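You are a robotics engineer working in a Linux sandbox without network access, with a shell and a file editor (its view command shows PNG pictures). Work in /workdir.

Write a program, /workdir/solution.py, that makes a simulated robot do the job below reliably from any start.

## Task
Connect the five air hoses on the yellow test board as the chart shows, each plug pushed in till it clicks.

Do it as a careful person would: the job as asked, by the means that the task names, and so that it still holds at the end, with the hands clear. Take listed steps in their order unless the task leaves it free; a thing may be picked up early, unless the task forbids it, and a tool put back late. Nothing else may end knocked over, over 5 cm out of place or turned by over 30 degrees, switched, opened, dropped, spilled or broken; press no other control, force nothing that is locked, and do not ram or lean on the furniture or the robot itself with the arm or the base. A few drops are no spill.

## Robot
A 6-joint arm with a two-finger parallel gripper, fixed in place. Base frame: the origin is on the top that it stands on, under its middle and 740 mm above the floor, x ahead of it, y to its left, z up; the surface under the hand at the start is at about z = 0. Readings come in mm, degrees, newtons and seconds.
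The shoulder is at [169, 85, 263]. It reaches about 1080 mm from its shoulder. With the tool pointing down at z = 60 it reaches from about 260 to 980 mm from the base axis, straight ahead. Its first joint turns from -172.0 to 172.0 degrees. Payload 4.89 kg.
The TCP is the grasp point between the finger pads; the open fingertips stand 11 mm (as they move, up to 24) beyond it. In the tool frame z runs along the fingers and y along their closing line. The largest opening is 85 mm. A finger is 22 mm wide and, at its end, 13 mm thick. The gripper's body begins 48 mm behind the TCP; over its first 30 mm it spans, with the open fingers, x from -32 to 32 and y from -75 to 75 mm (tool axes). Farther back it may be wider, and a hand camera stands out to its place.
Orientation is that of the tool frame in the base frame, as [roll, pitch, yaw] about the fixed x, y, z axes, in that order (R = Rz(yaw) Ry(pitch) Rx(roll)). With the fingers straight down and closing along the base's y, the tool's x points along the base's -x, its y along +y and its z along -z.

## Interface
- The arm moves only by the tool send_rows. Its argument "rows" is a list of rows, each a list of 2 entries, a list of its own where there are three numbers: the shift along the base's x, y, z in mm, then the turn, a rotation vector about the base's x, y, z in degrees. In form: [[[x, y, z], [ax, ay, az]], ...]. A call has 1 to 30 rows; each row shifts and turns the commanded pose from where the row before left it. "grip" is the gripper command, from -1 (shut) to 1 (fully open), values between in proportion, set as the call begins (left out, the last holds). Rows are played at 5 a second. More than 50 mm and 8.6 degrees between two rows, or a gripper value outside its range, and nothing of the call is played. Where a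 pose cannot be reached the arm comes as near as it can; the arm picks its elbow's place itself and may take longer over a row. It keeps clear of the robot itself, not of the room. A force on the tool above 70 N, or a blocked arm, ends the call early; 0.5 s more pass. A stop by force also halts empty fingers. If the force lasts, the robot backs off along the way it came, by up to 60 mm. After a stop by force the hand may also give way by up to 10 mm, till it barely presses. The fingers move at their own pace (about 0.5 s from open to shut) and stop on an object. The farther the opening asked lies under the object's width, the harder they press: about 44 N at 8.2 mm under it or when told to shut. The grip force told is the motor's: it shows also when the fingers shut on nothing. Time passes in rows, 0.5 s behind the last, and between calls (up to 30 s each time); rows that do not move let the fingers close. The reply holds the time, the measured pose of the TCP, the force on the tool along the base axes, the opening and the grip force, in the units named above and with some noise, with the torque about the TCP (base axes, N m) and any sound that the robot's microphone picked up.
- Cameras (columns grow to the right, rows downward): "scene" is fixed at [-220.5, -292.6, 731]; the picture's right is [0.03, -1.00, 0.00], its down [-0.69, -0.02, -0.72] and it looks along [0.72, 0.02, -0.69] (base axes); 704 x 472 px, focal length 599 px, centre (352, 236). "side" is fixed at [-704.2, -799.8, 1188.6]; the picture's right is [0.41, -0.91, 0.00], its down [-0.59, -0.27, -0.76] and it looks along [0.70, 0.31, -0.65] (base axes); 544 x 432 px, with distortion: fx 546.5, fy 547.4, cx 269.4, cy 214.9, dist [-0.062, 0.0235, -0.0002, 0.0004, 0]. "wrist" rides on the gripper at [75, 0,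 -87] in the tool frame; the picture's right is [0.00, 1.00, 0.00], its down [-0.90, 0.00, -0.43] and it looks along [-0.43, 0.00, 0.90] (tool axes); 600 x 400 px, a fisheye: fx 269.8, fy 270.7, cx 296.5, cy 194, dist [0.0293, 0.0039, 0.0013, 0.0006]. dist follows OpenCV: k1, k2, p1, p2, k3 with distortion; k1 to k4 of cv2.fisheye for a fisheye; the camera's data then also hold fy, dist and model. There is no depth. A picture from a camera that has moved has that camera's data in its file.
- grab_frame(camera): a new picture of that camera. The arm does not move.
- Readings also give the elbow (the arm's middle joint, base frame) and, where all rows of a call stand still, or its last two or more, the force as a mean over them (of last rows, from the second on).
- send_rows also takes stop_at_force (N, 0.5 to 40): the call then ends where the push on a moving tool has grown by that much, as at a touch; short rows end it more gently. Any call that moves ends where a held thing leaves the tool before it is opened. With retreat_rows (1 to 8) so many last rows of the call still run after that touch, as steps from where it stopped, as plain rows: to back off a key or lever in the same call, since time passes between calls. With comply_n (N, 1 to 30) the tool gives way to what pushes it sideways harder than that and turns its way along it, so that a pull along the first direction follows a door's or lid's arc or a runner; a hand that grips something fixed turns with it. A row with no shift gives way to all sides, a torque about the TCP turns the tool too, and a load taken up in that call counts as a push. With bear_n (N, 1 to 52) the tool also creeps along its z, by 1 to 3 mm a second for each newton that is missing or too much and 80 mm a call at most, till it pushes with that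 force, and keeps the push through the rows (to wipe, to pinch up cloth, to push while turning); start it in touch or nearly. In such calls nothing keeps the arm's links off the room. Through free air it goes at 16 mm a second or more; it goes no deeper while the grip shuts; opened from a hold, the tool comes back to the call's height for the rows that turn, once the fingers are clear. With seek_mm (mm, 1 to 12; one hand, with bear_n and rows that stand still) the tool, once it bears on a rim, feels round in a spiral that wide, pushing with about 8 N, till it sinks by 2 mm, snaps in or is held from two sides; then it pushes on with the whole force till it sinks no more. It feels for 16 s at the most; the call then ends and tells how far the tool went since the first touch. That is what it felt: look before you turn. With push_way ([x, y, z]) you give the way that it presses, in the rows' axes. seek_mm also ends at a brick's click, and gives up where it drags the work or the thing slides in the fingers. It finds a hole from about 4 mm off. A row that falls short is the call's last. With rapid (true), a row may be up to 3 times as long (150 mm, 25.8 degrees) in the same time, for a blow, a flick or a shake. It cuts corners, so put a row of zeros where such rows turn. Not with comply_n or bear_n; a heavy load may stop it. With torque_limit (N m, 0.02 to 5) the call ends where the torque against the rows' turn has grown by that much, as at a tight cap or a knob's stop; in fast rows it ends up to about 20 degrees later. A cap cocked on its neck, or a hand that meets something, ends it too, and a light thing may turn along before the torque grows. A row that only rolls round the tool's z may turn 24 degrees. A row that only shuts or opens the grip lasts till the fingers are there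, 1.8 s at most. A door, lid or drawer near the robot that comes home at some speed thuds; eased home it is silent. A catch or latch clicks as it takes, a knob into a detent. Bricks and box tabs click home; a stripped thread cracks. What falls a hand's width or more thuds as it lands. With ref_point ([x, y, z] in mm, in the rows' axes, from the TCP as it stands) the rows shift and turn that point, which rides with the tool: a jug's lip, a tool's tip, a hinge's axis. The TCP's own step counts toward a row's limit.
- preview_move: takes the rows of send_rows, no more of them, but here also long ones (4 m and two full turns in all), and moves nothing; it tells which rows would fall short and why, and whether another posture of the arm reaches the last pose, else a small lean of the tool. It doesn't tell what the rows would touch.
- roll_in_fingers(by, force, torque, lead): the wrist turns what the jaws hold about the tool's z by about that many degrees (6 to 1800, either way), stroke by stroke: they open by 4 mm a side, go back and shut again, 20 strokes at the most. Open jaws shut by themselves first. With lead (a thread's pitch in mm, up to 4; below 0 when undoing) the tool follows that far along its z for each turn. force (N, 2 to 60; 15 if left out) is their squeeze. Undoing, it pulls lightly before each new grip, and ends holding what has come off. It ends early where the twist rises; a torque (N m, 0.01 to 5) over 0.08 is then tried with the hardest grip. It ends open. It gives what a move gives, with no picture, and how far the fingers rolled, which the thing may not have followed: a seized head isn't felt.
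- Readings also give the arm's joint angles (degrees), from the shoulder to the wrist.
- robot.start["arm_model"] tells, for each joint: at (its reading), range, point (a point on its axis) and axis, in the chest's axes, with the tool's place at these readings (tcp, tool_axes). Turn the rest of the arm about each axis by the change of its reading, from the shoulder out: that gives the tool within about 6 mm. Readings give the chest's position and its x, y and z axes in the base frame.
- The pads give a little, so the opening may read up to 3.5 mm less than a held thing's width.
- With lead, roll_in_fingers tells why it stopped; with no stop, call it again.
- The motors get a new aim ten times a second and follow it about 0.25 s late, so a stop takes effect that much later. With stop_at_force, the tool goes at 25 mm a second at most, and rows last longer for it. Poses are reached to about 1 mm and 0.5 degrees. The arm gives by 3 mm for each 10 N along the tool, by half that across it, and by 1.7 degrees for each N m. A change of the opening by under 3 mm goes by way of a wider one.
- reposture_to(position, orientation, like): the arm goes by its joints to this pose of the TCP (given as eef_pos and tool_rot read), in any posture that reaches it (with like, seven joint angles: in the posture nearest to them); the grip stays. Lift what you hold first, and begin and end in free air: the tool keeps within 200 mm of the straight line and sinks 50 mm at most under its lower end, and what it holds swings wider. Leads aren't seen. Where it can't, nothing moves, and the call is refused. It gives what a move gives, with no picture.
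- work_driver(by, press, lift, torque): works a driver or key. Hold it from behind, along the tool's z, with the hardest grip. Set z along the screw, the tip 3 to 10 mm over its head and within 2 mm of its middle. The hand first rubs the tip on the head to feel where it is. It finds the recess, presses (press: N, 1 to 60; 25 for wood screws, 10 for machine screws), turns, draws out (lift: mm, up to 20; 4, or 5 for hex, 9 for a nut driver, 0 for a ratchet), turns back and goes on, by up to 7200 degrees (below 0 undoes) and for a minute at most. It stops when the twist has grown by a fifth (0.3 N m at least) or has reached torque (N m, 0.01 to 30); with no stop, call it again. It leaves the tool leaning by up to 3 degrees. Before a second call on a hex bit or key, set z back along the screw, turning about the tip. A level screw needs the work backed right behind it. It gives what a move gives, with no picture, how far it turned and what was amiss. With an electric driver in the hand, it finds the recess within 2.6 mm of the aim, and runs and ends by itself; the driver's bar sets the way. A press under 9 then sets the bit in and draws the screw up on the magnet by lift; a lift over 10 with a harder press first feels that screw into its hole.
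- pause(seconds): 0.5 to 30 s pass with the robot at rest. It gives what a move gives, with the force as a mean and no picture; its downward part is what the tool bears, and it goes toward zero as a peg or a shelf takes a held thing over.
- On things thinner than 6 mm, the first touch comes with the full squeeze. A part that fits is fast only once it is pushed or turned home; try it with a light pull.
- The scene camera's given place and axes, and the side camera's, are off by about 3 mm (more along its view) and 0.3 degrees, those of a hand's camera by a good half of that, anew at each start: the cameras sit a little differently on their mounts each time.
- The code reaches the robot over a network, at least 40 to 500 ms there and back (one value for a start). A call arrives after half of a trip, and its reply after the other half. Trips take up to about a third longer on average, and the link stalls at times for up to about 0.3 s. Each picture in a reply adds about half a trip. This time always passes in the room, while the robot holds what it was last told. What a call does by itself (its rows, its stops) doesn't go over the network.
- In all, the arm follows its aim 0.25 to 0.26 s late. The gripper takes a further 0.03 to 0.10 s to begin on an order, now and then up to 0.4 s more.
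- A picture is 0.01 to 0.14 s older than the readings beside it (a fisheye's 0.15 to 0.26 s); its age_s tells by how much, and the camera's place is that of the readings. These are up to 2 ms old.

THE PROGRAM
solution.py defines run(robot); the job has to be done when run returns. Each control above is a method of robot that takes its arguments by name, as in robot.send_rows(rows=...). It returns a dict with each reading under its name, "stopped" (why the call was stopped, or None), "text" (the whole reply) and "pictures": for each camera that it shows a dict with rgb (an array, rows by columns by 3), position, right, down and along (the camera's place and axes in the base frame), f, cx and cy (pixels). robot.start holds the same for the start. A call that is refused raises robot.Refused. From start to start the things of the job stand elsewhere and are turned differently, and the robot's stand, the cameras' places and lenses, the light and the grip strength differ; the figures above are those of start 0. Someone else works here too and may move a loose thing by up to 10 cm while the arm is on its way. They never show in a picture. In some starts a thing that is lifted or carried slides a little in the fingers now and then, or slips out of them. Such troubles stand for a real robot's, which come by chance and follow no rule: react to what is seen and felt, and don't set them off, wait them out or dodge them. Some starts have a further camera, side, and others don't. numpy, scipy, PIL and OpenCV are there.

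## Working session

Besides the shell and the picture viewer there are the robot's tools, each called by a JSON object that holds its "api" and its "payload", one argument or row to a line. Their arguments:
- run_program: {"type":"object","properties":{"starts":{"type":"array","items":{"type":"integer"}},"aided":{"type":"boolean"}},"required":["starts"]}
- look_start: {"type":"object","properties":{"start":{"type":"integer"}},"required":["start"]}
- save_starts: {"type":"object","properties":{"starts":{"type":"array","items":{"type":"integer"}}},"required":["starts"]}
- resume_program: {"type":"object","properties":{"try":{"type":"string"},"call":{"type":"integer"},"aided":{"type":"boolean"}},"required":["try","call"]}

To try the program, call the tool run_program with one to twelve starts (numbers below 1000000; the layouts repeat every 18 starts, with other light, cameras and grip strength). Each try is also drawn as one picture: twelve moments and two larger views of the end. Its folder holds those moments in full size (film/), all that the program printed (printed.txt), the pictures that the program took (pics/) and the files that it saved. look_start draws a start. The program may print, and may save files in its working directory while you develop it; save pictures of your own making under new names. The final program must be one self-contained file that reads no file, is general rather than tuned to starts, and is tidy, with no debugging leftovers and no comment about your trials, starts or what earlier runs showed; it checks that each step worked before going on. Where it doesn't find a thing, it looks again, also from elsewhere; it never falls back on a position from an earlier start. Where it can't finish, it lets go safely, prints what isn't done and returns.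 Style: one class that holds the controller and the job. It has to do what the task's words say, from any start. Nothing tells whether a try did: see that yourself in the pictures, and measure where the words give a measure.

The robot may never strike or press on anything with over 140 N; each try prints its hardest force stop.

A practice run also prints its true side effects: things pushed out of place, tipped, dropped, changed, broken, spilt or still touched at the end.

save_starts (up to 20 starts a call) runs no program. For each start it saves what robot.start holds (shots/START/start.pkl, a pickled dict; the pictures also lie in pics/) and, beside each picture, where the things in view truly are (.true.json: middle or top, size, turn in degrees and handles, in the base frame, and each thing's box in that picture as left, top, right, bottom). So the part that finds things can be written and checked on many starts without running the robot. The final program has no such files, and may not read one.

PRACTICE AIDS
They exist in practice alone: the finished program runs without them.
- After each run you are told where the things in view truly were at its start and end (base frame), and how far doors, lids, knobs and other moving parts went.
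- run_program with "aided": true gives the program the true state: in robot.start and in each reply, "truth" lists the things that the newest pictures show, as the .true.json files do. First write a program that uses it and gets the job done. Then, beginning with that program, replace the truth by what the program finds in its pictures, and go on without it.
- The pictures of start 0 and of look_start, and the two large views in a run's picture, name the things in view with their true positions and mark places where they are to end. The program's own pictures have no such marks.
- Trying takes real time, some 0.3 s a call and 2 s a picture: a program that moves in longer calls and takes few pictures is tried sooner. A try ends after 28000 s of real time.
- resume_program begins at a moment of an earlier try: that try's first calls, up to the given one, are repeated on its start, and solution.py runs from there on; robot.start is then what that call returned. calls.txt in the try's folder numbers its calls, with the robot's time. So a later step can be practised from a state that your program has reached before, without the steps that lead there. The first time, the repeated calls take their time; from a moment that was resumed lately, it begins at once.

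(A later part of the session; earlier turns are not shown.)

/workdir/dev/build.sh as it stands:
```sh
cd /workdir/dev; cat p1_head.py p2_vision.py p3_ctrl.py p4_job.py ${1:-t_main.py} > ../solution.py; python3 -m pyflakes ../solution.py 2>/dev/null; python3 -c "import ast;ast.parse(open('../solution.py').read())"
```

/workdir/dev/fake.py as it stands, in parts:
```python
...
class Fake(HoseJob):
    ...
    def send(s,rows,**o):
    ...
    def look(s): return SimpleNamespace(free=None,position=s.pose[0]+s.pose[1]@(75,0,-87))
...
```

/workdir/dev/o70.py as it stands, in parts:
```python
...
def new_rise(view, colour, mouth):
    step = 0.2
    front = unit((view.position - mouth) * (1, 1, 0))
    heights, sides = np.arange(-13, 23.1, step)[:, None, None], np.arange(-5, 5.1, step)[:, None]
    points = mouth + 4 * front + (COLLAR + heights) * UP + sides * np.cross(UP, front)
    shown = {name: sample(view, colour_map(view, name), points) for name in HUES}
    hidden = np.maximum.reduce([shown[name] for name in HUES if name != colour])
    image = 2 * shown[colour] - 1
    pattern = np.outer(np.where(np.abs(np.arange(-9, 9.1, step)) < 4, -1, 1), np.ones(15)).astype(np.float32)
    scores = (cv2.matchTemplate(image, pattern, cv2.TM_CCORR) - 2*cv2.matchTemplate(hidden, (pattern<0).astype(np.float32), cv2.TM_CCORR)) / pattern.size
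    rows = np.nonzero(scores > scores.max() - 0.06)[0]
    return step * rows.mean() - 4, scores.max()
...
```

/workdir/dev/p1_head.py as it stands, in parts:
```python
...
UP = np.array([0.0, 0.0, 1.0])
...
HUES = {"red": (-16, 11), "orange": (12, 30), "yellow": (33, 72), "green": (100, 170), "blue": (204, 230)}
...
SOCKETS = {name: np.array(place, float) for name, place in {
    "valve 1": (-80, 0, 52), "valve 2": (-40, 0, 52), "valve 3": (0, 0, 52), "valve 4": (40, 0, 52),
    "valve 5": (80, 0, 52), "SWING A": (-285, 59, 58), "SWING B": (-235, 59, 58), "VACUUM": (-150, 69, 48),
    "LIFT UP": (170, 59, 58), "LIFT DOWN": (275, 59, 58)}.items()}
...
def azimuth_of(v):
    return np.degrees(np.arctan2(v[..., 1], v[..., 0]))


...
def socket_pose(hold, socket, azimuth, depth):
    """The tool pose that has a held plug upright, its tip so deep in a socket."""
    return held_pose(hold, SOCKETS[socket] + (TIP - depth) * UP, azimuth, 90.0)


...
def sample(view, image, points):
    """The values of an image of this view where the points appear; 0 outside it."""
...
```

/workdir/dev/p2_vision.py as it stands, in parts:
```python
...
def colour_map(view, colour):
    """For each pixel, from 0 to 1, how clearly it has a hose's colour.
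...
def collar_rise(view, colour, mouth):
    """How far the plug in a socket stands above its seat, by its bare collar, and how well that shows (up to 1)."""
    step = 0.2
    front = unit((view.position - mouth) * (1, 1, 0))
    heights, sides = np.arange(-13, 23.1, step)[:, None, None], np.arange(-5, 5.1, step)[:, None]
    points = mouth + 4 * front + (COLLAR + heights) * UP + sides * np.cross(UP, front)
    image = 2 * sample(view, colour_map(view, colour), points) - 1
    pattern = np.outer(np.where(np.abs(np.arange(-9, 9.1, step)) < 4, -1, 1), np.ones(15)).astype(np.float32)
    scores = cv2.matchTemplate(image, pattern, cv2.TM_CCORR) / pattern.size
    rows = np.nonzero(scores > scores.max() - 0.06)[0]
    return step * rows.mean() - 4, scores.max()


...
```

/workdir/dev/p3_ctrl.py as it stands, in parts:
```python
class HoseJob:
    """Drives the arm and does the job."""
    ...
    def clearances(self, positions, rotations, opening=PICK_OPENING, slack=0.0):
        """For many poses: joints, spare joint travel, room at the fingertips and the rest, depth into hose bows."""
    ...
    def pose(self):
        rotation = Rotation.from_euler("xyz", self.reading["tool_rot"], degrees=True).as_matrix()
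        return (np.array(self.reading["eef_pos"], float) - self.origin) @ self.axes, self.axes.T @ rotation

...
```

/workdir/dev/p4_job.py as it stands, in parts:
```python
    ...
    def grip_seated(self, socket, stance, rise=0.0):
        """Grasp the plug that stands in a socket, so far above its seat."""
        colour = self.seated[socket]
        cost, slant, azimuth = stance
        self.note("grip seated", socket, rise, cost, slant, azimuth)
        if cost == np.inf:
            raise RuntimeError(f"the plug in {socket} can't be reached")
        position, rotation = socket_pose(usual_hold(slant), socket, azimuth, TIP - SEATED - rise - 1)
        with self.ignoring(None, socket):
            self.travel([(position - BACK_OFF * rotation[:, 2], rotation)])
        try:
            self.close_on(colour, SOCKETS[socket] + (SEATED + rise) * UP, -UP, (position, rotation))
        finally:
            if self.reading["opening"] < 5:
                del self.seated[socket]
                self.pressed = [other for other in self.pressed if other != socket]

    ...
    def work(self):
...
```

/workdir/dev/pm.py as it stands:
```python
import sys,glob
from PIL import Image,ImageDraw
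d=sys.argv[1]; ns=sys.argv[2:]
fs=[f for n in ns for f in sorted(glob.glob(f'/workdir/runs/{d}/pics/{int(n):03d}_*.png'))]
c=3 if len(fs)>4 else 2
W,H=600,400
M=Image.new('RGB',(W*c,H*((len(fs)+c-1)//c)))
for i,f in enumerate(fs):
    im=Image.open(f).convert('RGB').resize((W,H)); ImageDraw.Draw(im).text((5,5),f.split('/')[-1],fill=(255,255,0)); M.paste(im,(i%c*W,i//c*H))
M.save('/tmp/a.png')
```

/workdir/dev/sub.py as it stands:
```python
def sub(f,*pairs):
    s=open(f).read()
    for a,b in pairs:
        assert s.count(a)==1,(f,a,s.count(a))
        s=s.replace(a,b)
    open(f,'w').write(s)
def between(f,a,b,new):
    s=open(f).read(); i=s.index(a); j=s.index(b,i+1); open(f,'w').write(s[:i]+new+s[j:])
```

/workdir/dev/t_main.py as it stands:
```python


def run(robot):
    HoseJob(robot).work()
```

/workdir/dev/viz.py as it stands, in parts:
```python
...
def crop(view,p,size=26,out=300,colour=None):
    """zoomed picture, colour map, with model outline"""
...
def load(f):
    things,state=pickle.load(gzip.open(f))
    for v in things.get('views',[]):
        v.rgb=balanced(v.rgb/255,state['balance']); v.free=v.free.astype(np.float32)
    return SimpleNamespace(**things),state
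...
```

```bash
cd /workdir/dev; python3 - <<'E'
from sub import *
sub('p2_vision.py',('''    image = 2 * sample(view, colour_map(view, colour), points) - 1
    pattern = np.outer(np.where(np.abs(np.arange(-9, 9.1, step)) < 4, -1, 1), np.ones(15)).astype(np.float32)
    scores = cv2.matchTemplate(image, pattern, cv2.TM_CCORR) / pattern.size
''','''    shown = {name: sample(view, colour_map(view, name), points) for name in HUES}
    collar = np.outer(np.abs(np.arange(-9, 9.1, step)) < 4, np.ones(15)).astype(np.float32)
    scores = (cv2.matchTemplate(2 * shown[colour] - 1, 1 - collar, cv2.TM_CCORR)
              + cv2.matchTemplate(1 - 2 * sum(shown.values()), collar, cv2.TM_CCORR)) / collar.size
'''))
sub('p4_job.py',('if self.reading["opening"] < 5:\n                del','if self.reading["opening"] < 2:\n                del'))
E
sh build.sh; python3 o70.py "3[45]"; grep -h "landing .* LIFT DOWN" ../runs/03[45]*/log.txt | head -20; cat > o71.py <<'E'
import pickle,gzip,glob
from viz import *
for d,a,b in (('034_start135',830,890),('035_start144',0,2000),('035_start145',0,2000)):
  for k in sorted(glob.glob(f'/workdir/runs/{d}/k*.pkl')):
    if not k.endswith('hold.pkl') or not a<int(k.split('/k')[-1][:4])<b: continue
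    t,s=pickle.load(gzip.open(k))
    if t['hold'].colour!='blue' or t['pose'][0][0]<200: continue
    j=HoseJob.__new__(HoseJob); vars(j).update(s); print(k,s['reading']['joint angles'],t['hold'].slant); print(j.arm.ranges.T)
    p,r=socket_pose(t['hold'],'LIFT DOWN',azimuth_of(t['pose'][1][:,0]),12)
    P=p-np.outer((0,25,55),r[:,2]); P=np.r_[P,P[-1:]+15*UP,P[-1:]+30*UP]
    c=j.clearances(P,np.stack([r]*5)); print(c.joints.round(),c.spare.round(),c.body.round())
E
python3 o71.py
```

```text
583
old 0.9811320754716981 [-0.97 -0.55  0.08  1.    1.46] 0
new 0.9811320754716981 [-0.97 -0.55  0.08  1.    1.46] 0
[816] landing 30.92 LIFT DOWN 275.0 -38.0
[388] landing 34.0 LIFT DOWN 275.0 -38.0
[918] landing 30.63 LIFT DOWN 275.0 -38.0
/workdir/runs/034_start135/k0842_hold.pkl [-13.8, 62.5, 0.0, 40.8, 69.3, 98.1, 168.6] 34.7
[[-170.  -95.    2.  -66. -170. -175.]
 [ 170.  112.  164.  273.  170.  175.]]
[[-14.  64.  42.  72.  98. 169.]
 [-14.  66.  35.  67.  98. 169.]
 [-13.  70.  23.  59.  98. 169.]
 [-13.  70.  21.  57.  98. 169.]
 [-13.  70.  19.  55.  98. 169.]] [6. 6. 6. 6. 5.] [ 6. 12. 19. 23. 28.]
/workdir/runs/035_start144/k0411_hold.pkl [-13.7, 63.3, 0.0, 39.3, 68.1, 98.0, 168.4] 35.19973887072784
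[[-170.  -95.    2.  -66. -170. -175.]
 [ 170.  112.  164.  273.  170.  175.]]
[[-14.  65.  41.  72.  98. 168.]
 [-13.  67.  34.  66.  98. 169.]
 [-13.  71.  22.  58.  98. 169.]
 [-13.  71.  20.  56.  98. 169.]
 [-13.  71.  18.  54.  98. 169.]] [7. 6. 6. 6. 4.] [ 6. 12. 19. 23. 27.]
/workdir/runs/035_start145/k0943_hold.pkl [-13.6, 63.4, 0.0, 38.9, 68.0, 98.0, 168.6] 34.99994004053891
[[-170.  -95.    2.  -66. -170. -175.]
 [ 170.  112.  164.  273.  170.  175.]]
[[-14.  65.  41.  71.  98. 169.]
 [-13.  67.  34.  66.  98. 169.]
 [-13.  71.  21.  58.  98. 169.]
 [-13.  71.  20.  56.  98. 169.]
 [-13.  71.  17.  54.  98. 169.]] [6. 6. 6. 6. 3.] [ 7. 13. 20. 24. 28.]
```

```bash
cd /workdir/dev; for f in p1_head p2_vision p3_ctrl p4_job; do cp $f.py old_${f}_k.py; done; python3 final.py; wc -l ../solution.py; grep -nE "note\(|keep\(|film\(|tell\(|truth|pickle|open\(" ../solution.py
```

```text
attributes never read: set()
undefined: set()
unknown self.x: set()
1844 lines
1844 ../solution.py
```

{"api": "run_program", "payload": {
  "starts": [148,149,150,151,152,153,154,155,156,157,158,159]
}}

```text
start 148: the program ran to its end; ended at 863 s after 347 calls; force stops 0; side effects: none; picture: runs/036_start148/film.png
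truly, at the start (base frame, mm): green air hose middle [693.0, -5.0, 8.0]; green hose plug middle [507.0, 41.0, 7.0], turned 72.0 degrees; green hose plug middle [879.0, -46.0, 7.0], turned -101.0 degrees; orange air hose middle [840.0, -86.0, 4.0]; orange hose plug middle [655.0, -135.0, 7.0], turned -173.0 degrees; orange hose plug middle [1026.0, -44.0, 7.0], turned -174.0 degrees; yellow air hose middle [682.0, 15.0, 5.0]; yellow hose plug middle [493.0, -6.0, 7.0], turned 128.0 degrees; yellow hose plug middle [872.0, 18.0, 18.0], turned -131.0 degrees; red air hose middle [895.0, 135.0, 34.0]; red hose plug middle [998.0, 259.0, 12.0], turned -171.0 degrees; red hose plug middle [899.0, -34.0, 7.0], turned -72.0 degrees; blue air hose middle [694.0, -83.0, 6.0]; blue hose plug middle [506.0, -59.0, 7.0], turned -168.0 degrees; blue hose plug middle [873.0, -144.0, 8.0], turned -29.0 degrees
truly, at the end (base frame, mm): green air hose middle [558.0, 172.0, 134.0]; green hose plug middle [650.0, 121.0, 61.0], turned -51.0 degrees; green hose plug middle [444.0, 180.0, 68.0], turned 156.0 degrees; orange air hose middle [596.0, 155.0, 154.0]; orange hose plug middle [689.0, 121.0, 61.0], turned 91.0 degrees; orange hose plug middle [495.0, 180.0, 67.0], turned 179.0 degrees; yellow air hose middle [662.0, 144.0, 152.0]; yellow hose plug middle [580.0, 190.0, 57.0], turned 13.0 degrees; yellow hose plug middle [730.0, 121.0, 61.0], turned 147.0 degrees; red air hose middle [836.0, 150.0, 162.0]; red hose plug middle [900.0, 179.0, 67.0], turned 105.0 degrees; red hose plug middle [770.0, 121.0, 61.0], turned 150.0 degrees; blue air hose middle [908.0, 156.0, 154.0]; blue hose plug middle [811.0, 121.0, 61.0], turned 118.0 degrees; blue hose plug middle [1005.0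, 180.0, 67.0], turned -53.0 degrees; air plan chart middle [811.0, 381.0, 133.0], turned -5.0 degrees

start 149: the program ran to its end; ended at 967 s after 338 calls; force stops 0; side effects: none; picture: runs/036_start149/film.png
truly, at the start (base frame, mm): green air hose middle [143.0, 505.0, 4.0]; green hose plug middle [135.0, 314.0, 7.0], turned -98.0 degrees; green hose plug middle [143.0, 696.0, 7.0], turned -93.0 degrees; orange air hose middle [226.0, 552.0, 4.0]; orange hose plug middle [248.0, 362.0, 7.0], turned -94.0 degrees; orange hose plug middle [185.0, 738.0, 7.0], turned -72.0 degrees; yellow air hose middle [167.0, 402.0, 4.0]; yellow hose plug middle [147.0, 212.0, 7.0], turned -110.0 degrees; yellow hose plug middle [171.0, 592.0, 7.0], turned -120.0 degrees; red air hose middle [86.0, 567.0, 4.0]; red hose plug middle [84.0, 376.0, 7.0], turned -83.0 degrees; red hose plug middle [87.0, 758.0, 7.0], turned -109.0 degrees; blue air hose middle [205.0, 462.0, 4.0]; blue hose plug middle [226.0, 273.0, 7.0], turned -77.0 degrees; blue hose plug middle [169.0, 649.0, 7.0], turned -68.0 degrees; air plan chart middle [-222.0, 447.0, 133.0], turned 102.0 degrees
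truly, at the end (base frame, mm): green air hose middle [-18.0, 296.0, 147.0]; green hose plug middle [-30.0, 195.0, 67.0], turned -161.0 degrees; green hose plug middle [29.0, 400.0, 61.0], turned -121.0 degrees; orange air hose middle [-9.0, 347.0, 153.0]; orange hose plug middle [-30.0, 245.0, 67.0], turned 133.0 degrees; orange hose plug middle [29.0, 440.0, 61.0], turned -18.0 degrees; yellow air hose middle [-5.0, 399.0, 154.0]; yellow hose plug middle [29.0, 480.0, 61.0], turned -56.0 degrees; yellow hose plug middle [-40.0, 330.0, 57.0], turned -3.0 degrees; red air hose middle [-5.0, 583.0, 162.0]; red hose plug middle [-30.0, 651.0, 68.0], turned -126.0 degrees; red hose plug middle [29.0, 520.0, 62.0], turned -23.0 degrees; blue air hose middle [-5.0, 654.0, 154.0]; blue hose plug middle [-29.0, 755.0, 68.0], turned -154.0 degrees; blue hose plug middle [29.0, 560.0, 61.0], turned -16.0 degrees; air plan chart middle [-222.0, 447.0, 133.0], turned 102.0 degrees

start 150: the program ran to its end; ended at 865 s after 336 calls; force stops 0; side effects: none; picture: runs/036_start150/film.png
truly, at the start (base frame, mm): green air hose middle [183.0, 443.0, 7.0]; green hose plug middle [113.0, 269.0, 7.0], turned -83.0 degrees; green hose plug middle [301.0, 589.0, 7.0], turned 14.0 degrees; orange air hose middle [268.0, 473.0, 4.0]; orange hose plug middle [264.0, 282.0, 7.0], turned -88.0 degrees; orange hose plug middle [270.0, 664.0, 7.0], turned -91.0 degrees; yellow air hose middle [178.0, 363.0, 4.0]; yellow hose plug middle [167.0, 172.0, 7.0], turned -84.0 degrees; yellow hose plug middle [186.0, 553.0, 7.0], turned -92.0 degrees; red air hose middle [129.0, 540.0, 4.0]; red hose plug middle [109.0, 350.0, 7.0], turned -85.0 degrees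; red hose plug middle [147.0, 730.0, 7.0], turned -104.0 degrees; blue air hose middle [213.0, 480.0, 4.0]; blue hose plug middle [228.0, 290.0, 7.0], turned -73.0 degrees; blue hose plug middle [198.0, 671.0, 7.0], turned -107.0 degrees; air plan chart middle [-269.0, 448.0, 133.0], turned 93.0 degrees
truly, at the end (base frame, mm): green air hose middle [-7.0, 301.0, 148.0]; green hose plug middle [-30.0, 195.0, 67.0], turned 153.0 degrees; green hose plug middle [29.0, 400.0, 61.0], turned -121.0 degrees; orange air hose middle [-10.0, 345.0, 153.0]; orange hose plug middle [-30.0, 245.0, 67.0], turned 88.0 degrees; orange hose plug middle [29.0, 440.0, 61.0], turned -17.0 degrees; yellow air hose middle [-9.0, 398.0, 153.0]; yellow hose plug middle [29.0, 480.0, 61.0], turned -50.0 degrees; yellow hose plug middle [-40.0, 330.0, 57.0], turned -3.0 degrees; red air hose middle [1.0, 587.0, 161.0]; red hose plug middle [-30.0, 651.0, 67.0], turned -140.0 degrees; red hose plug middle [29.0, 520.0, 61.0], turned -110.0 degrees; blue air hose middle [-4.0, 654.0, 154.0]; blue hose plug middle [29.0, 560.0, 61.0], turned 164.0 degrees; blue hose plug middle [-29.0, 755.0, 68.0], turned 17.0 degrees; air plan chart middle [-269.0, 448.0, 133.0], turned 93.0 degrees

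start 151: the program ran to its end; ended at 853 s after 328 calls; force stops 0; side effects: none; picture: runs/036_start151/film.png
truly, at the start (base frame, mm): green air hose middle [114.0, 539.0, 8.0]; green hose plug middle [86.0, 351.0, 13.0], turned -173.0 degrees; green hose plug middle [158.0, 725.0, 7.0], turned -4.0 degrees; orange air hose middle [232.0, 564.0, 4.0]; orange hose plug middle [261.0, 375.0, 7.0], turned -82.0 degrees; orange hose plug middle [211.0, 754.0, 7.0], turned -107.0 degrees; yellow air hose middle [175.0, 437.0, 4.0]; yellow hose plug middle [170.0, 246.0, 7.0], turned -98.0 degrees; yellow hose plug middle [167.0, 628.0, 7.0], turned -84.0 degrees; red air hose middle [113.0, 451.0, 4.0]; red hose plug middle [114.0, 260.0, 7.0], turned -68.0 degrees; red hose plug middle [112.0, 642.0, 7.0], turned -97.0 degrees; blue air hose middle [238.0, 371.0, 7.0]; blue hose plug middle [232.0, 182.0, 7.0], turned -48.0 degrees; blue hose plug middle [274.0, 558.0, 7.0], turned 74.0 degrees
truly, at the end (base frame, mm): green air hose middle [-7.0, 305.0, 150.0]; green hose plug middle [-30.0, 195.0, 67.0], turned 114.0 degrees; green hose plug middle [29.0, 400.0, 61.0], turned -121.0 degrees; orange air hose middle [-3.0, 345.0, 155.0]; orange hose plug middle [29.0, 440.0, 61.0], turned 163.0 degrees; orange hose plug middle [-30.0, 245.0, 67.0], turned -91.0 degrees; yellow air hose middle [-3.0, 400.0, 154.0]; yellow hose plug middle [-39.0, 330.0, 57.0], turned 179.0 degrees; yellow hose plug middle [29.0, 480.0, 62.0], turned 124.0 degrees; red air hose middle [0.0, 584.0, 161.0]; red hose plug middle [29.0, 520.0, 61.0], turned -58.0 degrees; red hose plug middle [-30.0, 650.0, 67.0], turned 95.0 degrees; blue air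 hose middle [-4.0, 655.0, 154.0]; blue hose plug middle [29.0, 560.0, 61.0], turned 164.0 degrees; blue hose plug middle [-29.0, 755.0, 67.0], turned 26.0 degrees; air plan chart middle [-204.0, 440.0, 133.0], turned 80.0 degrees

start 152: the program ran to its end; ended at 955 s after 335 calls; force stops 0; side effects: none; picture: runs/036_start152/film.png
truly, at the start (base frame, mm): green air hose middle [153.0, 444.0, 7.0]; green hose plug middle [132.0, 255.0, 7.0], turned -81.0 degrees; green hose plug middle [192.0, 630.0, 8.0], turned 75.0 degrees; orange air hose middle [233.0, 568.0, 4.0]; orange hose plug middle [286.0, 386.0, 7.0], turned -67.0 degrees; orange hose plug middle [202.0, 757.0, 7.0], turned -92.0 degrees; yellow air hose middle [224.0, 413.0, 4.0]; yellow hose plug middle [274.0, 228.0, 7.0], turned -67.0 degrees; yellow hose plug middle [165.0, 594.0, 7.0], turned -71.0 degrees; red air hose middle [100.0, 520.0, 10.0]; red hose plug middle [56.0, 335.0, 21.0], turned 44.0 degrees; red hose plug middle [135.0, 707.0, 7.0], turned -120.0 degrees; blue air hose middle [220.0, 411.0, 7.0]; blue hose plug middle [219.0, 221.0, 7.0], turned -73.0 degrees; blue hose plug middle [240.0, 601.0, 8.0], turned 80.0 degrees
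truly, at the end (base frame, mm): green air hose middle [-5.0, 304.0, 151.0]; green hose plug middle [29.0, 400.0, 61.0], turned 60.0 degrees; green hose plug middle [-30.0, 195.0, 68.0], turned -62.0 degrees; orange air hose middle [-2.0, 347.0, 154.0]; orange hose plug middle [-29.0, 245.0, 67.0], turned 90.0 degrees; orange hose plug middle [29.0, 440.0, 61.0], turned -16.0 degrees; yellow air hose middle [-3.0, 399.0, 154.0]; yellow hose plug middle [29.0, 480.0, 61.0], turned -50.0 degrees; yellow hose plug middle [-39.0, 330.0, 57.0], turned -4.0 degrees; red air hose middle [-1.0, 584.0, 162.0]; red hose plug middle [29.0, 520.0, 61.0], turned 75.0 degrees; red hose plug middle [-29.0, 650.0, 67.0], turned 40.0 degrees; blue air hose middle [-6.0, 654.0, 154.0]; blue hose plug middle [29.0, 560.0, 61.0], turned 165.0 degrees; blue hose plug middle [-30.0, 755.0, 67.0], turned 27.0 degrees; air plan chart middle [-228.0, 429.0, 133.0], turned 86.0 degrees

start 153: the program ran to its end; ended at 1142 s after 376 calls; force stops 0; side effects: none; picture: runs/036_start153/film.png
truly, at the start (base frame, mm): green air hose middle [466.0, -221.0, 6.0]; green hose plug middle [284.0, -162.0, 16.0], turned 157.0 degrees; green hose plug middle [652.0, -260.0, 7.0], turned 171.0 degrees; orange air hose middle [382.0, -349.0, 7.0]; orange hose plug middle [196.0, -305.0, 7.0], turned -16.0 degrees; orange hose plug middle [570.0, -377.0, 7.0], turned -131.0 degrees; yellow air hose middle [421.0, -318.0, 4.0]; yellow hose plug middle [239.0, -373.0, 7.0], turned -159.0 degrees; yellow hose plug middle [609.0, -289.0, 7.0], turned -160.0 degrees; red air hose middle [583.0, -393.0, -31.0]; red hose plug middle [557.0, -483.0, -177.0], turned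 -133.0 degrees; red hose plug middle [633.0, -237.0, 11.0], turned -38.0 degrees; blue air hose middle [395.0, -191.0, 4.0]; blue hose plug middle [204.0, -188.0, 7.0], turned -169.0 degrees; blue hose plug middle [586.0, -196.0, 7.0], turned 166.0 degrees
truly, at the end (base frame, mm): green air hose middle [298.0, -91.0, 150.0]; green hose plug middle [195.0, -70.0, 67.0], turned 88.0 degrees; green hose plug middle [400.0, -129.0, 61.0], turned 105.0 degrees; orange air hose middle [349.0, -100.0, 154.0]; orange hose plug middle [440.0, -129.0, 61.0], turned 71.0 degrees; orange hose plug middle [245.0, -70.0, 67.0], turned 166.0 degrees; yellow air hose middle [403.0, -94.0, 154.0]; yellow hose plug middle [480.0, -129.0, 61.0], turned -88.0 degrees; yellow hose plug middle [330.0, -60.0, 57.0], turned -106.0 degrees; red air hose middle [582.0, -105.0, 161.0]; red hose plug middle [520.0, -129.0, 61.0], turned -166.0 degrees; red hose plug middle [650.0, -70.0, 67.0], turned 15.0 degrees; blue air hose middle [655.0, -93.0, 154.0]; blue hose plug middle [560.0, -129.0, 61.0], turned 74.0 degrees; blue hose plug middle [755.0, -70.0, 67.0], turned -61.0 degrees; air plan chart middle [535.0, 145.0, 133.0], turned 8.0 degrees

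start 154: the program ran to its end; ended at 874 s after 354 calls; force stops 0; side effects: none; picture: runs/036_start154/film.png
truly, at the start (base frame, mm): green air hose middle [705.0, 12.0, 4.0]; green hose plug middle [514.0, 7.0, 7.0], turned -174.0 degrees; green hose plug middle [896.0, 14.0, 7.0], turned 177.0 degrees; orange air hose middle [858.0, -94.0, 4.0]; orange hose plug middle [672.0, -55.0, 7.0], turned 154.0 degrees; orange hose plug middle [1047.0, -99.0, 7.0], turned -168.0 degrees; yellow air hose middle [761.0, -24.0, 4.0]; yellow hose plug middle [570.0, -19.0, 7.0], turned -173.0 degrees; yellow hose plug middle [952.0, -30.0, 7.0], turned 177.0 degrees; red air hose middle [862.0, -8.0, 6.0]; red hose plug middle [672.0, -32.0, 8.0], turned 10.0 degrees; red hose plug middle [1052.0, 7.0, 7.0], turned 175.0 degrees; blue air hose middle [756.0, -150.0, 4.0]; blue hose plug middle [565.0, -164.0, 7.0], turned -165.0 degrees; blue hose plug middle [946.0, -138.0, 7.0], turned 173.0 degrees
truly, at the end (base frame, mm): green air hose middle [604.0, 126.0, 131.0]; green hose plug middle [700.0, 71.0, 61.0], turned -140.0 degrees; green hose plug middle [494.0, 130.0, 68.0], turned -88.0 degrees; orange air hose middle [646.0, 106.0, 154.0]; orange hose plug middle [545.0, 130.0, 67.0], turned -3.0 degrees; orange hose plug middle [740.0, 71.0, 61.0], turned -90.0 degrees; yellow air hose middle [711.0, 98.0, 153.0]; yellow hose plug middle [630.0, 140.0, 57.0], turned 13.0 degrees; yellow hose plug middle [780.0, 71.0, 61.0], turned 151.0 degrees; red air hose middle [882.0, 108.0, 160.0]; red hose plug middle [950.0, 130.0, 67.0], turned 44.0 degrees; red hose plug middle [820.0, 71.0, 61.0], turned -148.0 degrees; blue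 air hose middle [973.0, 127.0, 121.0]; blue hose plug middle [861.0, 71.0, 61.0], turned 113.0 degrees; blue hose plug middle [1055.0, 130.0, 67.0], turned -120.0 degrees; air plan chart middle [900.0, 286.0, 133.0], turned 3.0 degrees

start 155: the program ran to its end; ended at 845 s after 335 calls; force stops 0; side effects: none; picture: runs/036_start155/film.png
truly, at the start (base frame, mm): green air hose middle [728.0, -37.0, 4.0]; green hose plug middle [537.0, -35.0, 7.0], turned 179.0 degrees; green hose plug middle [919.0, -39.0, 7.0], turned 173.0 degrees; orange air hose middle [785.0, -174.0, 4.0]; orange hose plug middle [594.0, -174.0, 7.0], turned 173.0 degrees; orange hose plug middle [976.0, -172.0, 7.0], turned 176.0 degrees; yellow air hose middle [860.0, -70.0, 4.0]; yellow hose plug middle [671.0, -93.0, 7.0], turned -180.0 degrees; yellow hose plug middle [1050.0, -46.0, 7.0], turned -177.0 degrees; red air hose middle [834.0, 8.0, 4.0]; red hose plug middle [643.0, 6.0, 7.0], turned -166.0 degrees; red hose plug middle [1025.0, 10.0, 7.0], turned 162.0 degrees; blue air hose middle [772.0, -137.0, 4.0]; blue hose plug middle [581.0, -135.0, 7.0], turned -167.0 degrees; blue hose plug middle [963.0, -137.0, 7.0], turned 158.0 degrees
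truly, at the end (base frame, mm): green air hose middle [597.0, 108.0, 151.0]; green hose plug middle [700.0, 71.0, 61.0], turned -141.0 degrees; green hose plug middle [495.0, 130.0, 67.0], turned -93.0 degrees; orange air hose middle [639.0, 106.0, 153.0]; orange hose plug middle [545.0, 129.0, 67.0], turned 163.0 degrees; orange hose plug middle [740.0, 71.0, 61.0], turned -83.0 degrees; yellow air hose middle [711.0, 103.0, 154.0]; yellow hose plug middle [780.0, 71.0, 61.0], turned -27.0 degrees; yellow hose plug middle [630.0, 140.0, 57.0], turned -166.0 degrees; red air hose middle [893.0, 121.0, 154.0]; red hose plug middle [950.0, 130.0, 67.0], turned 128.0 degrees; red hose plug middle [820.0, 72.0, 61.0], turned 36.0 degrees; blue air hose middle [975.0, 124.0, 115.0]; blue hose plug middle [860.0, 71.0, 61.0], turned 110.0 degrees; blue hose plug middle [1055.0, 130.0, 67.0], turned -124.0 degrees; air plan chart middle [839.0, 322.0, 133.0], turned 0.0 degrees

start 156: the program ran to its end; ended at 828 s after 334 calls; force stops 0; side effects: none; picture: runs/036_start156/film.png
truly, at the start (base frame, mm): green air hose middle [751.0, -57.0, 4.0]; green hose plug middle [560.0, -54.0, 7.0], turned 180.0 degrees; green hose plug middle [942.0, -61.0, 7.0], turned 175.0 degrees; orange air hose middle [781.0, -170.0, 4.0]; orange hose plug middle [591.0, -178.0, 7.0], turned 179.0 degrees; orange hose plug middle [972.0, -160.0, 7.0], turned -179.0 degrees; yellow air hose middle [692.0, -141.0, 4.0]; yellow hose plug middle [504.0, -162.0, 7.0], turned 167.0 degrees; yellow hose plug middle [871.0, -79.0, 7.0], turned -148.0 degrees; red air hose middle [777.0, -9.0, 4.0]; red hose plug middle [586.0, -19.0, 7.0], turned -164.0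 degrees; red hose plug middle [968.0, 2.0, 7.0], turned 164.0 degrees; blue air hose middle [756.0, -141.0, 10.0]; blue hose plug middle [567.0, -113.0, 7.0], turned -100.0 degrees; blue hose plug middle [946.0, -149.0, 7.0], turned 90.0 degrees; air plan chart middle [827.0, 330.0, 133.0], turned 2.0 degrees
truly, at the end (base frame, mm): green air hose middle [552.0, 107.0, 150.0]; green hose plug middle [445.0, 130.0, 67.0], turned 47.0 degrees; green hose plug middle [650.0, 71.0, 61.0], turned 88.0 degrees; orange air hose middle [594.0, 103.0, 155.0]; orange hose plug middle [690.0, 71.0, 61.0], turned 73.0 degrees; orange hose plug middle [495.0, 130.0, 67.0], turned 170.0 degrees; yellow air hose middle [660.0, 100.0, 154.0]; yellow hose plug middle [730.0, 71.0, 61.0], turned -27.0 degrees; yellow hose plug middle [580.0, 140.0, 57.0], turned 166.0 degrees; red air hose middle [833.0, 104.0, 162.0]; red hose plug middle [770.0, 71.0, 61.0], turned -20.0 degrees; red hose plug middle [900.0, 130.0, 67.0], turned -75.0 degrees; blue air hose middle [911.0, 112.0, 152.0]; blue hose plug middle [811.0, 71.0, 62.0], turned 36.0 degrees; blue hose plug middle [1005.0, 130.0, 67.0], turned -13.0 degrees; air plan chart middle [827.0, 330.0, 133.0], turned 2.0 degrees

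start 157: the program ran to its end; ended at 979 s after 328 calls; force stops 0; side effects: none; picture: runs/036_start157/film.png
truly, at the start (base frame, mm): green air hose middle [104.0, 453.0, 4.0]; green hose plug middle [135.0, 265.0, 7.0], turned -76.0 degrees; green hose plug middle [84.0, 643.0, 7.0], turned -82.0 degrees; orange air hose middle [265.0, 533.0, 4.0]; orange hose plug middle [277.0, 342.0, 7.0], turned -93.0 degrees; orange hose plug middle [252.0, 723.0, 7.0], turned -90.0 degrees; yellow air hose middle [168.0, 352.0, 4.0]; yellow hose plug middle [148.0, 162.0, 7.0], turned -103.0 degrees; yellow hose plug middle [186.0, 542.0, 7.0], turned -100.0 degrees; red air hose middle [142.0, 558.0, 4.0]; red hose plug middle [137.0, 367.0, 7.0], turned -82.0 degrees; red hose plug middle [140.0, 748.0, 7.0], turned -95.0 degrees; blue air hose middle [224.0, 477.0, 4.0]; blue hose plug middle [241.0, 287.0, 7.0], turned -72.0 degrees; blue hose plug middle [207.0, 667.0, 7.0], turned -107.0 degrees; air plan chart middle [-173.0, 418.0, 133.0], turned 91.0 degrees
truly, at the end (base frame, mm): green air hose middle [-6.0, 302.0, 150.0]; green hose plug middle [29.0, 400.0, 61.0], turned 58.0 degrees; green hose plug middle [-30.0, 195.0, 67.0], turned -35.0 degrees; orange air hose middle [-3.0, 346.0, 154.0]; orange hose plug middle [-30.0, 245.0, 67.0], turned 90.0 degrees; orange hose plug middle [29.0, 440.0, 62.0], turned -18.0 degrees; yellow air hose middle [-4.0, 400.0, 154.0]; yellow hose plug middle [-40.0, 330.0, 57.0], turned -176.0 degrees; yellow hose plug middle [29.0, 480.0, 61.0], turned 123.0 degrees; red air hose middle [1.0, 584.0, 162.0]; red hose plug middle [-30.0, 650.0, 67.0], turned -83.0 degrees; red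 hose plug middle [29.0, 520.0, 61.0], turned 122.0 degrees; blue air hose middle [-5.0, 654.0, 154.0]; blue hose plug middle [-29.0, 755.0, 69.0], turned -154.0 degrees; blue hose plug middle [29.0, 560.0, 61.0], turned -18.0 degrees; air plan chart middle [-173.0, 418.0, 133.0], turned 91.0 degrees

start 158: the program ran to its end; ended at 1184 s after 443 calls; force stops 0; side effects: none; picture: runs/036_start158/film.png
truly, at the start (base frame, mm): green air hose middle [64.0, 340.0, 34.0]; green hose plug middle [102.0, 160.0, 7.0], turned 89.0 degrees; green hose plug middle [-33.0, 495.0, 50.0], turned -166.0 degrees; orange air hose middle [210.0, 549.0, 4.0]; orange hose plug middle [245.0, 361.0, 7.0], turned -84.0 degrees; orange hose plug middle [175.0, 737.0, 7.0], turned -77.0 degrees; yellow air hose middle [125.0, 430.0, 18.0]; yellow hose plug middle [-44.0, 363.0, 40.0], turned -84.0 degrees; yellow hose plug middle [263.0, 555.0, 8.0], turned 138.0 degrees; red air hose middle [162.0, 417.0, 11.0]; red hose plug middle [230.0, 239.0, 7.0], turned 111.0 degrees; red hose plug middle [94.0, 596.0, 7.0], turned 110.0 degrees; blue air hose middle [205.0, 353.0, 5.0]; blue hose plug middle [184.0, 163.0, 7.0], turned -86.0 degrees; blue hose plug middle [227.0, 543.0, 7.0], turned 82.0 degrees
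truly, at the end (base frame, mm): green air hose middle [-3.0, 303.0, 150.0]; green hose plug middle [29.0, 400.0, 61.0], turned 61.0 degrees; green hose plug middle [-30.0, 195.0, 67.0], turned -66.0 degrees; orange air hose middle [1.0, 347.0, 154.0]; orange hose plug middle [-30.0, 245.0, 67.0], turned 88.0 degrees; orange hose plug middle [29.0, 440.0, 61.0], turned -18.0 degrees; yellow air hose middle [5.0, 410.0, 153.0]; yellow hose plug middle [-39.0, 330.0, 57.0], turned 88.0 degrees; yellow hose plug middle [29.0, 480.0, 61.0], turned -110.0 degrees; red air hose middle [1.0, 586.0, 162.0]; red hose plug middle [29.0, 520.0, 61.0], turned 70.0 degrees; red hose plug middle [-30.0, 650.0, 67.0], turned 40.0 degrees; blue air hose middle [-4.0, 656.0, 154.0]; blue hose plug middle [29.0, 560.0, 61.0], turned 164.0 degrees; blue hose plug middle [-29.0, 755.0, 67.0], turned 28.0 degrees; air plan chart middle [-195.0, 421.0, 133.0], turned 95.0 degrees
Setback: a move ended early (the arm fell short)
Setback: a move ended early (the arm fell short)
Setback: a move ended early (stopped in row 2: the held thing left the tool; the commanded pose is now the measured one)

start 159: the program ran to its end; ended at 1237 s after 483 calls; force stops 0; side effects: none; picture: runs/036_start159/film.png
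truly, at the start (base frame, mm): green air hose middle [147.0, 353.0, 12.0]; green hose plug middle [147.0, 162.0, 7.0], turned 87.0 degrees; green hose plug middle [135.0, 543.0, 8.0], turned 96.0 degrees; orange air hose middle [210.0, 561.0, 4.0]; orange hose plug middle [202.0, 370.0, 7.0], turned -99.0 degrees; orange hose plug middle [212.0, 752.0, 7.0], turned -93.0 degrees; yellow air hose middle [128.0, 363.0, 4.0]; yellow hose plug middle [180.0, 179.0, 7.0], turned -73.0 degrees; yellow hose plug middle [85.0, 549.0, 7.0], turned -84.0 degrees; red air hose middle [67.0, 395.0, 34.0]; red hose plug middle [-88.0, 296.0, 35.0], turned 14.0 degrees; red hose plug middle [191.0, 531.0, 7.0], turned 13.0 degrees; blue air hose middle [253.0, 427.0, 4.0]; blue hose plug middle [262.0, 236.0, 7.0], turned -74.0 degrees; blue hose plug middle [244.0, 617.0, 7.0], turned -109.0 degrees
truly, at the end (base frame, mm): green air hose middle [4.0, 303.0, 150.0]; green hose plug middle [29.0, 400.0, 61.0], turned 60.0 degrees; green hose plug middle [-30.0, 195.0, 67.0], turned -35.0 degrees; orange air hose middle [3.0, 340.0, 153.0]; orange hose plug middle [29.0, 440.0, 61.0], turned -113.0 degrees; orange hose plug middle [-29.0, 245.0, 67.0], turned 180.0 degrees; yellow air hose middle [-5.0, 399.0, 154.0]; yellow hose plug middle [29.0, 480.0, 61.0], turned -55.0 degrees; yellow hose plug middle [-40.0, 330.0, 57.0], turned -2.0 degrees; red air hose middle [-1.0, 586.0, 161.0]; red hose plug middle [-30.0, 650.0, 67.0], turned -141.0 degrees; red hose plug middle [29.0, 520.0, 61.0], turned -104.0 degrees; blue air hose middle [-5.0, 653.0, 154.0]; blue hose plug middle [-29.0, 755.0, 68.0], turned -151.0 degrees; blue hose plug middle [29.0, 560.0, 61.0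], turned -16.0 degrees; air plan chart middle [-210.0, 414.0, 133.0], turned 99.0 degrees
```

```bash
cd /workdir/runs; ls 036_start157/pics | grep png | tail -14 | tr '\n' ' '; tail -32 036_start157/calls.txt | tr '\n' ';'; echo; cat 036_start157/pics/$(ls 036_start157/pics | grep json | tail -1); ls 036_start157 036_start157/film; cat ../dev/viz.py | head -40
```

```text
315_wrist.png 317_wrist.png 319_wrist.png 328_wrist.png 340_wrist.png 343_wrist.png 345_wrist.png 348_wrist.png 355_wrist.png 366_wrist.png 368_wrist.png 371_wrist.png 373_wrist.png 375_wrist.png 297 894.8 s grab_frame;298 897.8 s send_rows;299 898.3 s grab_frame;300 906.5 s send_rows;301 910.6 s send_rows;302 911.1 s grab_frame;303 914.2 s send_rows;304 916.9 s send_rows;305 918.9 s send_rows;306 921.1 s send_rows;307 926.5 s send_rows;308 927.1 s grab_frame;309 930.5 s send_rows;310 934.6 s send_rows;311 936.5 s send_rows;312 938.9 s send_rows;313 941.4 s send_rows;314 946.3 s send_rows;315 948.8 s send_rows;316 950.6 s send_rows;317 952.8 s send_rows;318 958.3 s send_rows;319 958.9 s grab_frame;320 962.5 s send_rows;321 963.1 s grab_frame;322 966.5 s send_rows;323 967.0 s grab_frame;324 969.4 s send_rows;325 969.9 s grab_frame;326 972.7 s send_rows;327 973.2 s grab_frame;328 978.5 s send_rows;
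{"position": [160.9, 700.5, 130.4], "right": [-0.0007, -1.0, 0.0005], "down": [-0.0286, 0.0005, 0.9996], "along": [-0.9996, 0.0007, -0.0286], "f": 269.8, "cx": 296.5, "cy": 194.0, "fy": 270.7, "dist": [0.0293, 0.0039, 0.0013, 0.0006], "model": "fisheye", "age_s": 0.188}036_start157:
calls.txt
film
film.png
pics
printed.txt
solution.py

036_start157/film:
00_0s.png
01_35s.png
02_97s.png
03_127s.png
04_164s.png
05_208s.png
06_321s.png
07_399s.png
08_501s.png
09_623s.png
10_869s.png
11_979s.png
import sys; sys.path.insert(0,'/workdir')
from solution import *
def crop(view,p,size=26,out=300,colour=None):
    """zoomed picture, colour map, with model outline"""
    scale=np.linalg.norm(p.centre-view.position)/view.focal[0]
    c=project(view,p.centre); r=size/scale
    g=np.stack(np.meshgrid(np.linspace(-r,r,out),np.linspace(-r,r,out)),-1)+c
    gf=g.astype(np.float32)
    im=np.clip(cv2.remap(view.rgb,gf,None,cv2.INTER_CUBIC)[...,::-1]*255,0,255).astype(np.uint8)
    m=cv2.remap(colour_map(view,p.colour),gf,None,cv2.INTER_NEAREST)
    mm=cv2.cvtColor((m*200).astype(np.uint8),cv2.COLOR_GRAY2BGR)
    b,s,me=plug_gaps(view,pixel_rays(view,g.reshape(-1,2)),np.r_[p.centre,p.angles])
    for a,col in ((b,(255,0,255)),(s,(255,255,0))):
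        cs=cv2.findContours((a.reshape(out,out)<0).astype(np.uint8),cv2.RETR_LIST,cv2.CHAIN_APPROX_NONE)[0]
        cv2.drawContours(im,cs,-1,col,1); cv2.drawContours(mm,cs,-1,col,1)
    return im,mm
def sheet(rows,f='/tmp/a.png'):
    w=max(sum(i.shape[1] for i in r) for r in rows)
    R=[np.hstack(r) for r in rows]
    cv2.imwrite(f,np.vstack([cv2.copyMakeBorder(r,0,0,0,w-r.shape[1],0) for r in R]))
import pickle,gzip,glob
def load(f):
    things,state=pickle.load(gzip.open(f))
    for v in things.get('views',[]):
        v.rgb=balanced(v.rgb/255,state['balance']); v.free=v.free.astype(np.float32)
    return SimpleNamespace(**things),state
def bgr(v): return np.clip(v.rgb[...,::-1]*255,0,255).astype(np.uint8)
def job(state,n):
    st=pickle.load(open(f'/workdir/shots/{n%18}/start.pkl','rb'))
    j=HoseJob(SimpleNamespace(start=st)); vars(j).update(state); return j
np.set_printoptions(precision=2,suppress=True,linewidth=200)
```

```bash
cd /workdir/dev; python3 pm.py 036_start157 $(ls ../runs/036_start157/pics | grep png | tail -4 | cut -c1-3); python3 - <<'E'
from PIL import Image
import glob
f=sorted(glob.glob('/workdir/runs/036_start157/pics/*wrist.png'))[-1]
a=Image.open('/tmp/a.png'); im=Image.open(f).crop((190,60,430,220)).resize((1200,800),Image.LANCZOS)
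im.save('/tmp/b.png')
E
```

```text
(no output)
```

View /tmp/b.png

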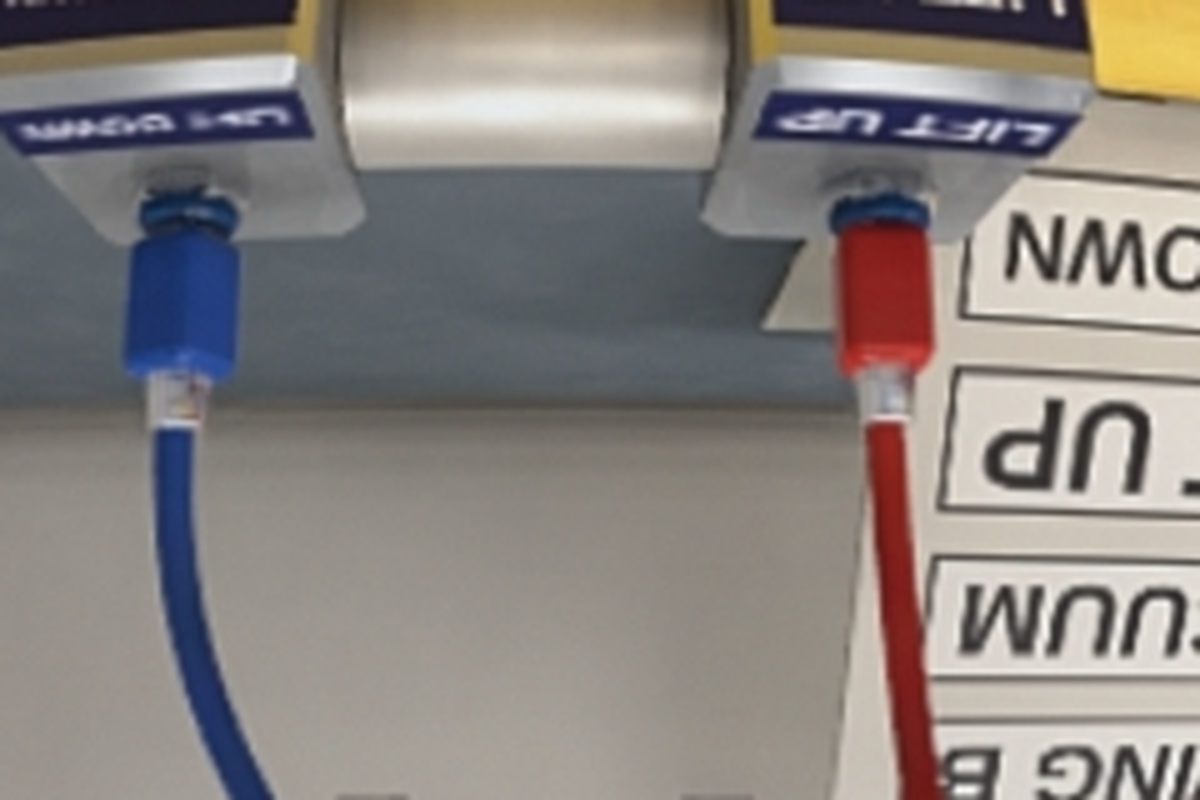

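```bash
cd /workdir/dev; cp ../solution.py final_k.py; cat t_swivel.py; cat t_main.py; grep -E "press|hold|grasp |CHOSE|seek" ../runs/035_start139/log.txt | head -12; ls ../runs/035_start139 | head -12; sed -n 40,60p ../runs/035_start139/calls.txt | tr '\n' ';'
```

```text
def run(robot):
    j = HoseJob(robot)
    while len(j.seated_ends("yellow")) < 2:
        if j.attempt(j.step) is None:
            j.recover()
    def show(tag):
        j.look()
        T = [(t["name"], t["centre"], t.get("yaw"), t.get("top_z")) for t in j.truth or [] if "yellow" in t["name"]]
        print(tag, j.reading["torque"], j.reading["force"], j.reading["opening"], j.heard, T)
    show("before")
    for s in PLAN["yellow"]:
        with j.ignoring("yellow", s):
            st = j.stances(usual_hold(42), s, azimuth_of(j.bows["yellow"][10] - SOCKETS[s]) if "yellow" in j.bows else None)
        print(s, [(int(a), int(min(c, 999))) for a, c in zip(st.azimuths, st.costs)][::2])
    socket = "valve 3"
    j.grip_seated(socket)
    j.rest(3)
    show("gripped")
    for k in range(12):
        p, r = j.pose
        j.send([[[0, 0, 0], [0, 0, -2.5]]] * 2 + [[[0, 0, 0], [0, 0, 0]]] * 2, ref_point=(j.axes @ (SOCKETS[socket] - p)).tolist(), torque_limit=0.25)
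        print(k, round(azimuth_of(j.pose[1][:, 0]), 1), j.reading["torque"], j.reading["force"], j.reading["opening"], j.reading["stopped"], j.heard)
        if j.reading["stopped"] or abs(j.reading["torque"][2]) > 0.4:
            break
    show("turned")
    j.release()
    show("released")
    j.withdraw()
    show("end")


def run(robot):
    HoseJob(robot).work()
[37] CHOSE yellow  
[78] grasp 9.93 {}
[84] hold 14.2 35.2 [-3.71, 0.0, 22.57] 41.9
[121] seek  it sank and bears again, or is h 11.07 [0.83, 0.29] ['snap']
[123] press True 11.16 [-0.3, 0.3, -0.6] ['snap']
[143] grasp 8.32 {}
[150] hold 14.3 34.8 [-0.51, 0.0, 19.98] 35.06
[181] seek  it sank and bears again, or is h 10.99 [0.29, 0.31] ['snap']
[182] press True 11.09 [-0.7, -0.1, 1.8] ['snap']
[197] CHOSE green  
[226] grasp 32.16 {}
[233] hold 13.9 34.6 [-4.77, -0.0, 21.51] 42.0
calls.txt
film
film.png
k0037_survey.pkl
k0078_take.pkl
k0102_hold.pkl
k0133_landed.pkl
k0143_take.pkl
k0160_hold.pkl
k0197_survey.pkl
k0226_take.pkl
k0252_hold.pkl
40 114.5 s send_rows;41 116.9 s send_rows;42 120.8 s send_rows;43 122.8 s send_rows;44 124.3 s send_rows;45 126.6 s send_rows;46 132.9 s send_rows;47 133.2 s grab_frame;48 136.7 s send_rows;49 136.9 s grab_frame;50 140.0 s send_rows;51 140.3 s grab_frame;52 143.4 s send_rows;53 143.6 s grab_frame;54 146.0 s send_rows;55 148.3 s send_rows;56 150.0 s send_rows;57 151.7 s send_rows;58 158.4 s send_rows;59 159.6 s send_rows;60 159.8 s grab_frame;
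```

```bash
cd /workdir/dev; cat > t_pull.py <<'E'


class Stop(Exception):
    pass


class Probe(HoseJob):
    def release(self):
        if not self.seated:
            return super().release()
        socket = list(self.seated)[0]
        def z():
            self.look()
            T = [(np.array(t["centre"]) - self.origin) @ self.axes for t in self.truth or [] if t["name"] == self.hold.colour + " hose plug"]
            return np.round(min(T, key=lambda q: np.linalg.norm(q - SOCKETS[socket])), 2)[2] if T else None
        self.heard = ""
        z0 = self.pose[0][2]
        for way, n in ((1, 26), (-1, 30)):
            for k in range(n):
                self.send([[[0, 0, 0.3 * way], [0, 0, 0]]] + [[[0, 0, 0], [0, 0, 0]]] * 4)
                print(way, k, "dz", round(self.pose[0][2] - z0, 2), "Fz", self.reading["force"][2], z() if k % 2 else "", self.heard.split())
                popped = "pop" in self.heard
                self.heard = ""
                if popped or self.reading["force"][2] > 25:
                    break
        super().release()
        raise Stop


def run(robot):
    try:
        Probe(robot).work()
    except Stop:
        pass
E
sh build.sh t_pull.py
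```

```text
(no output)
```

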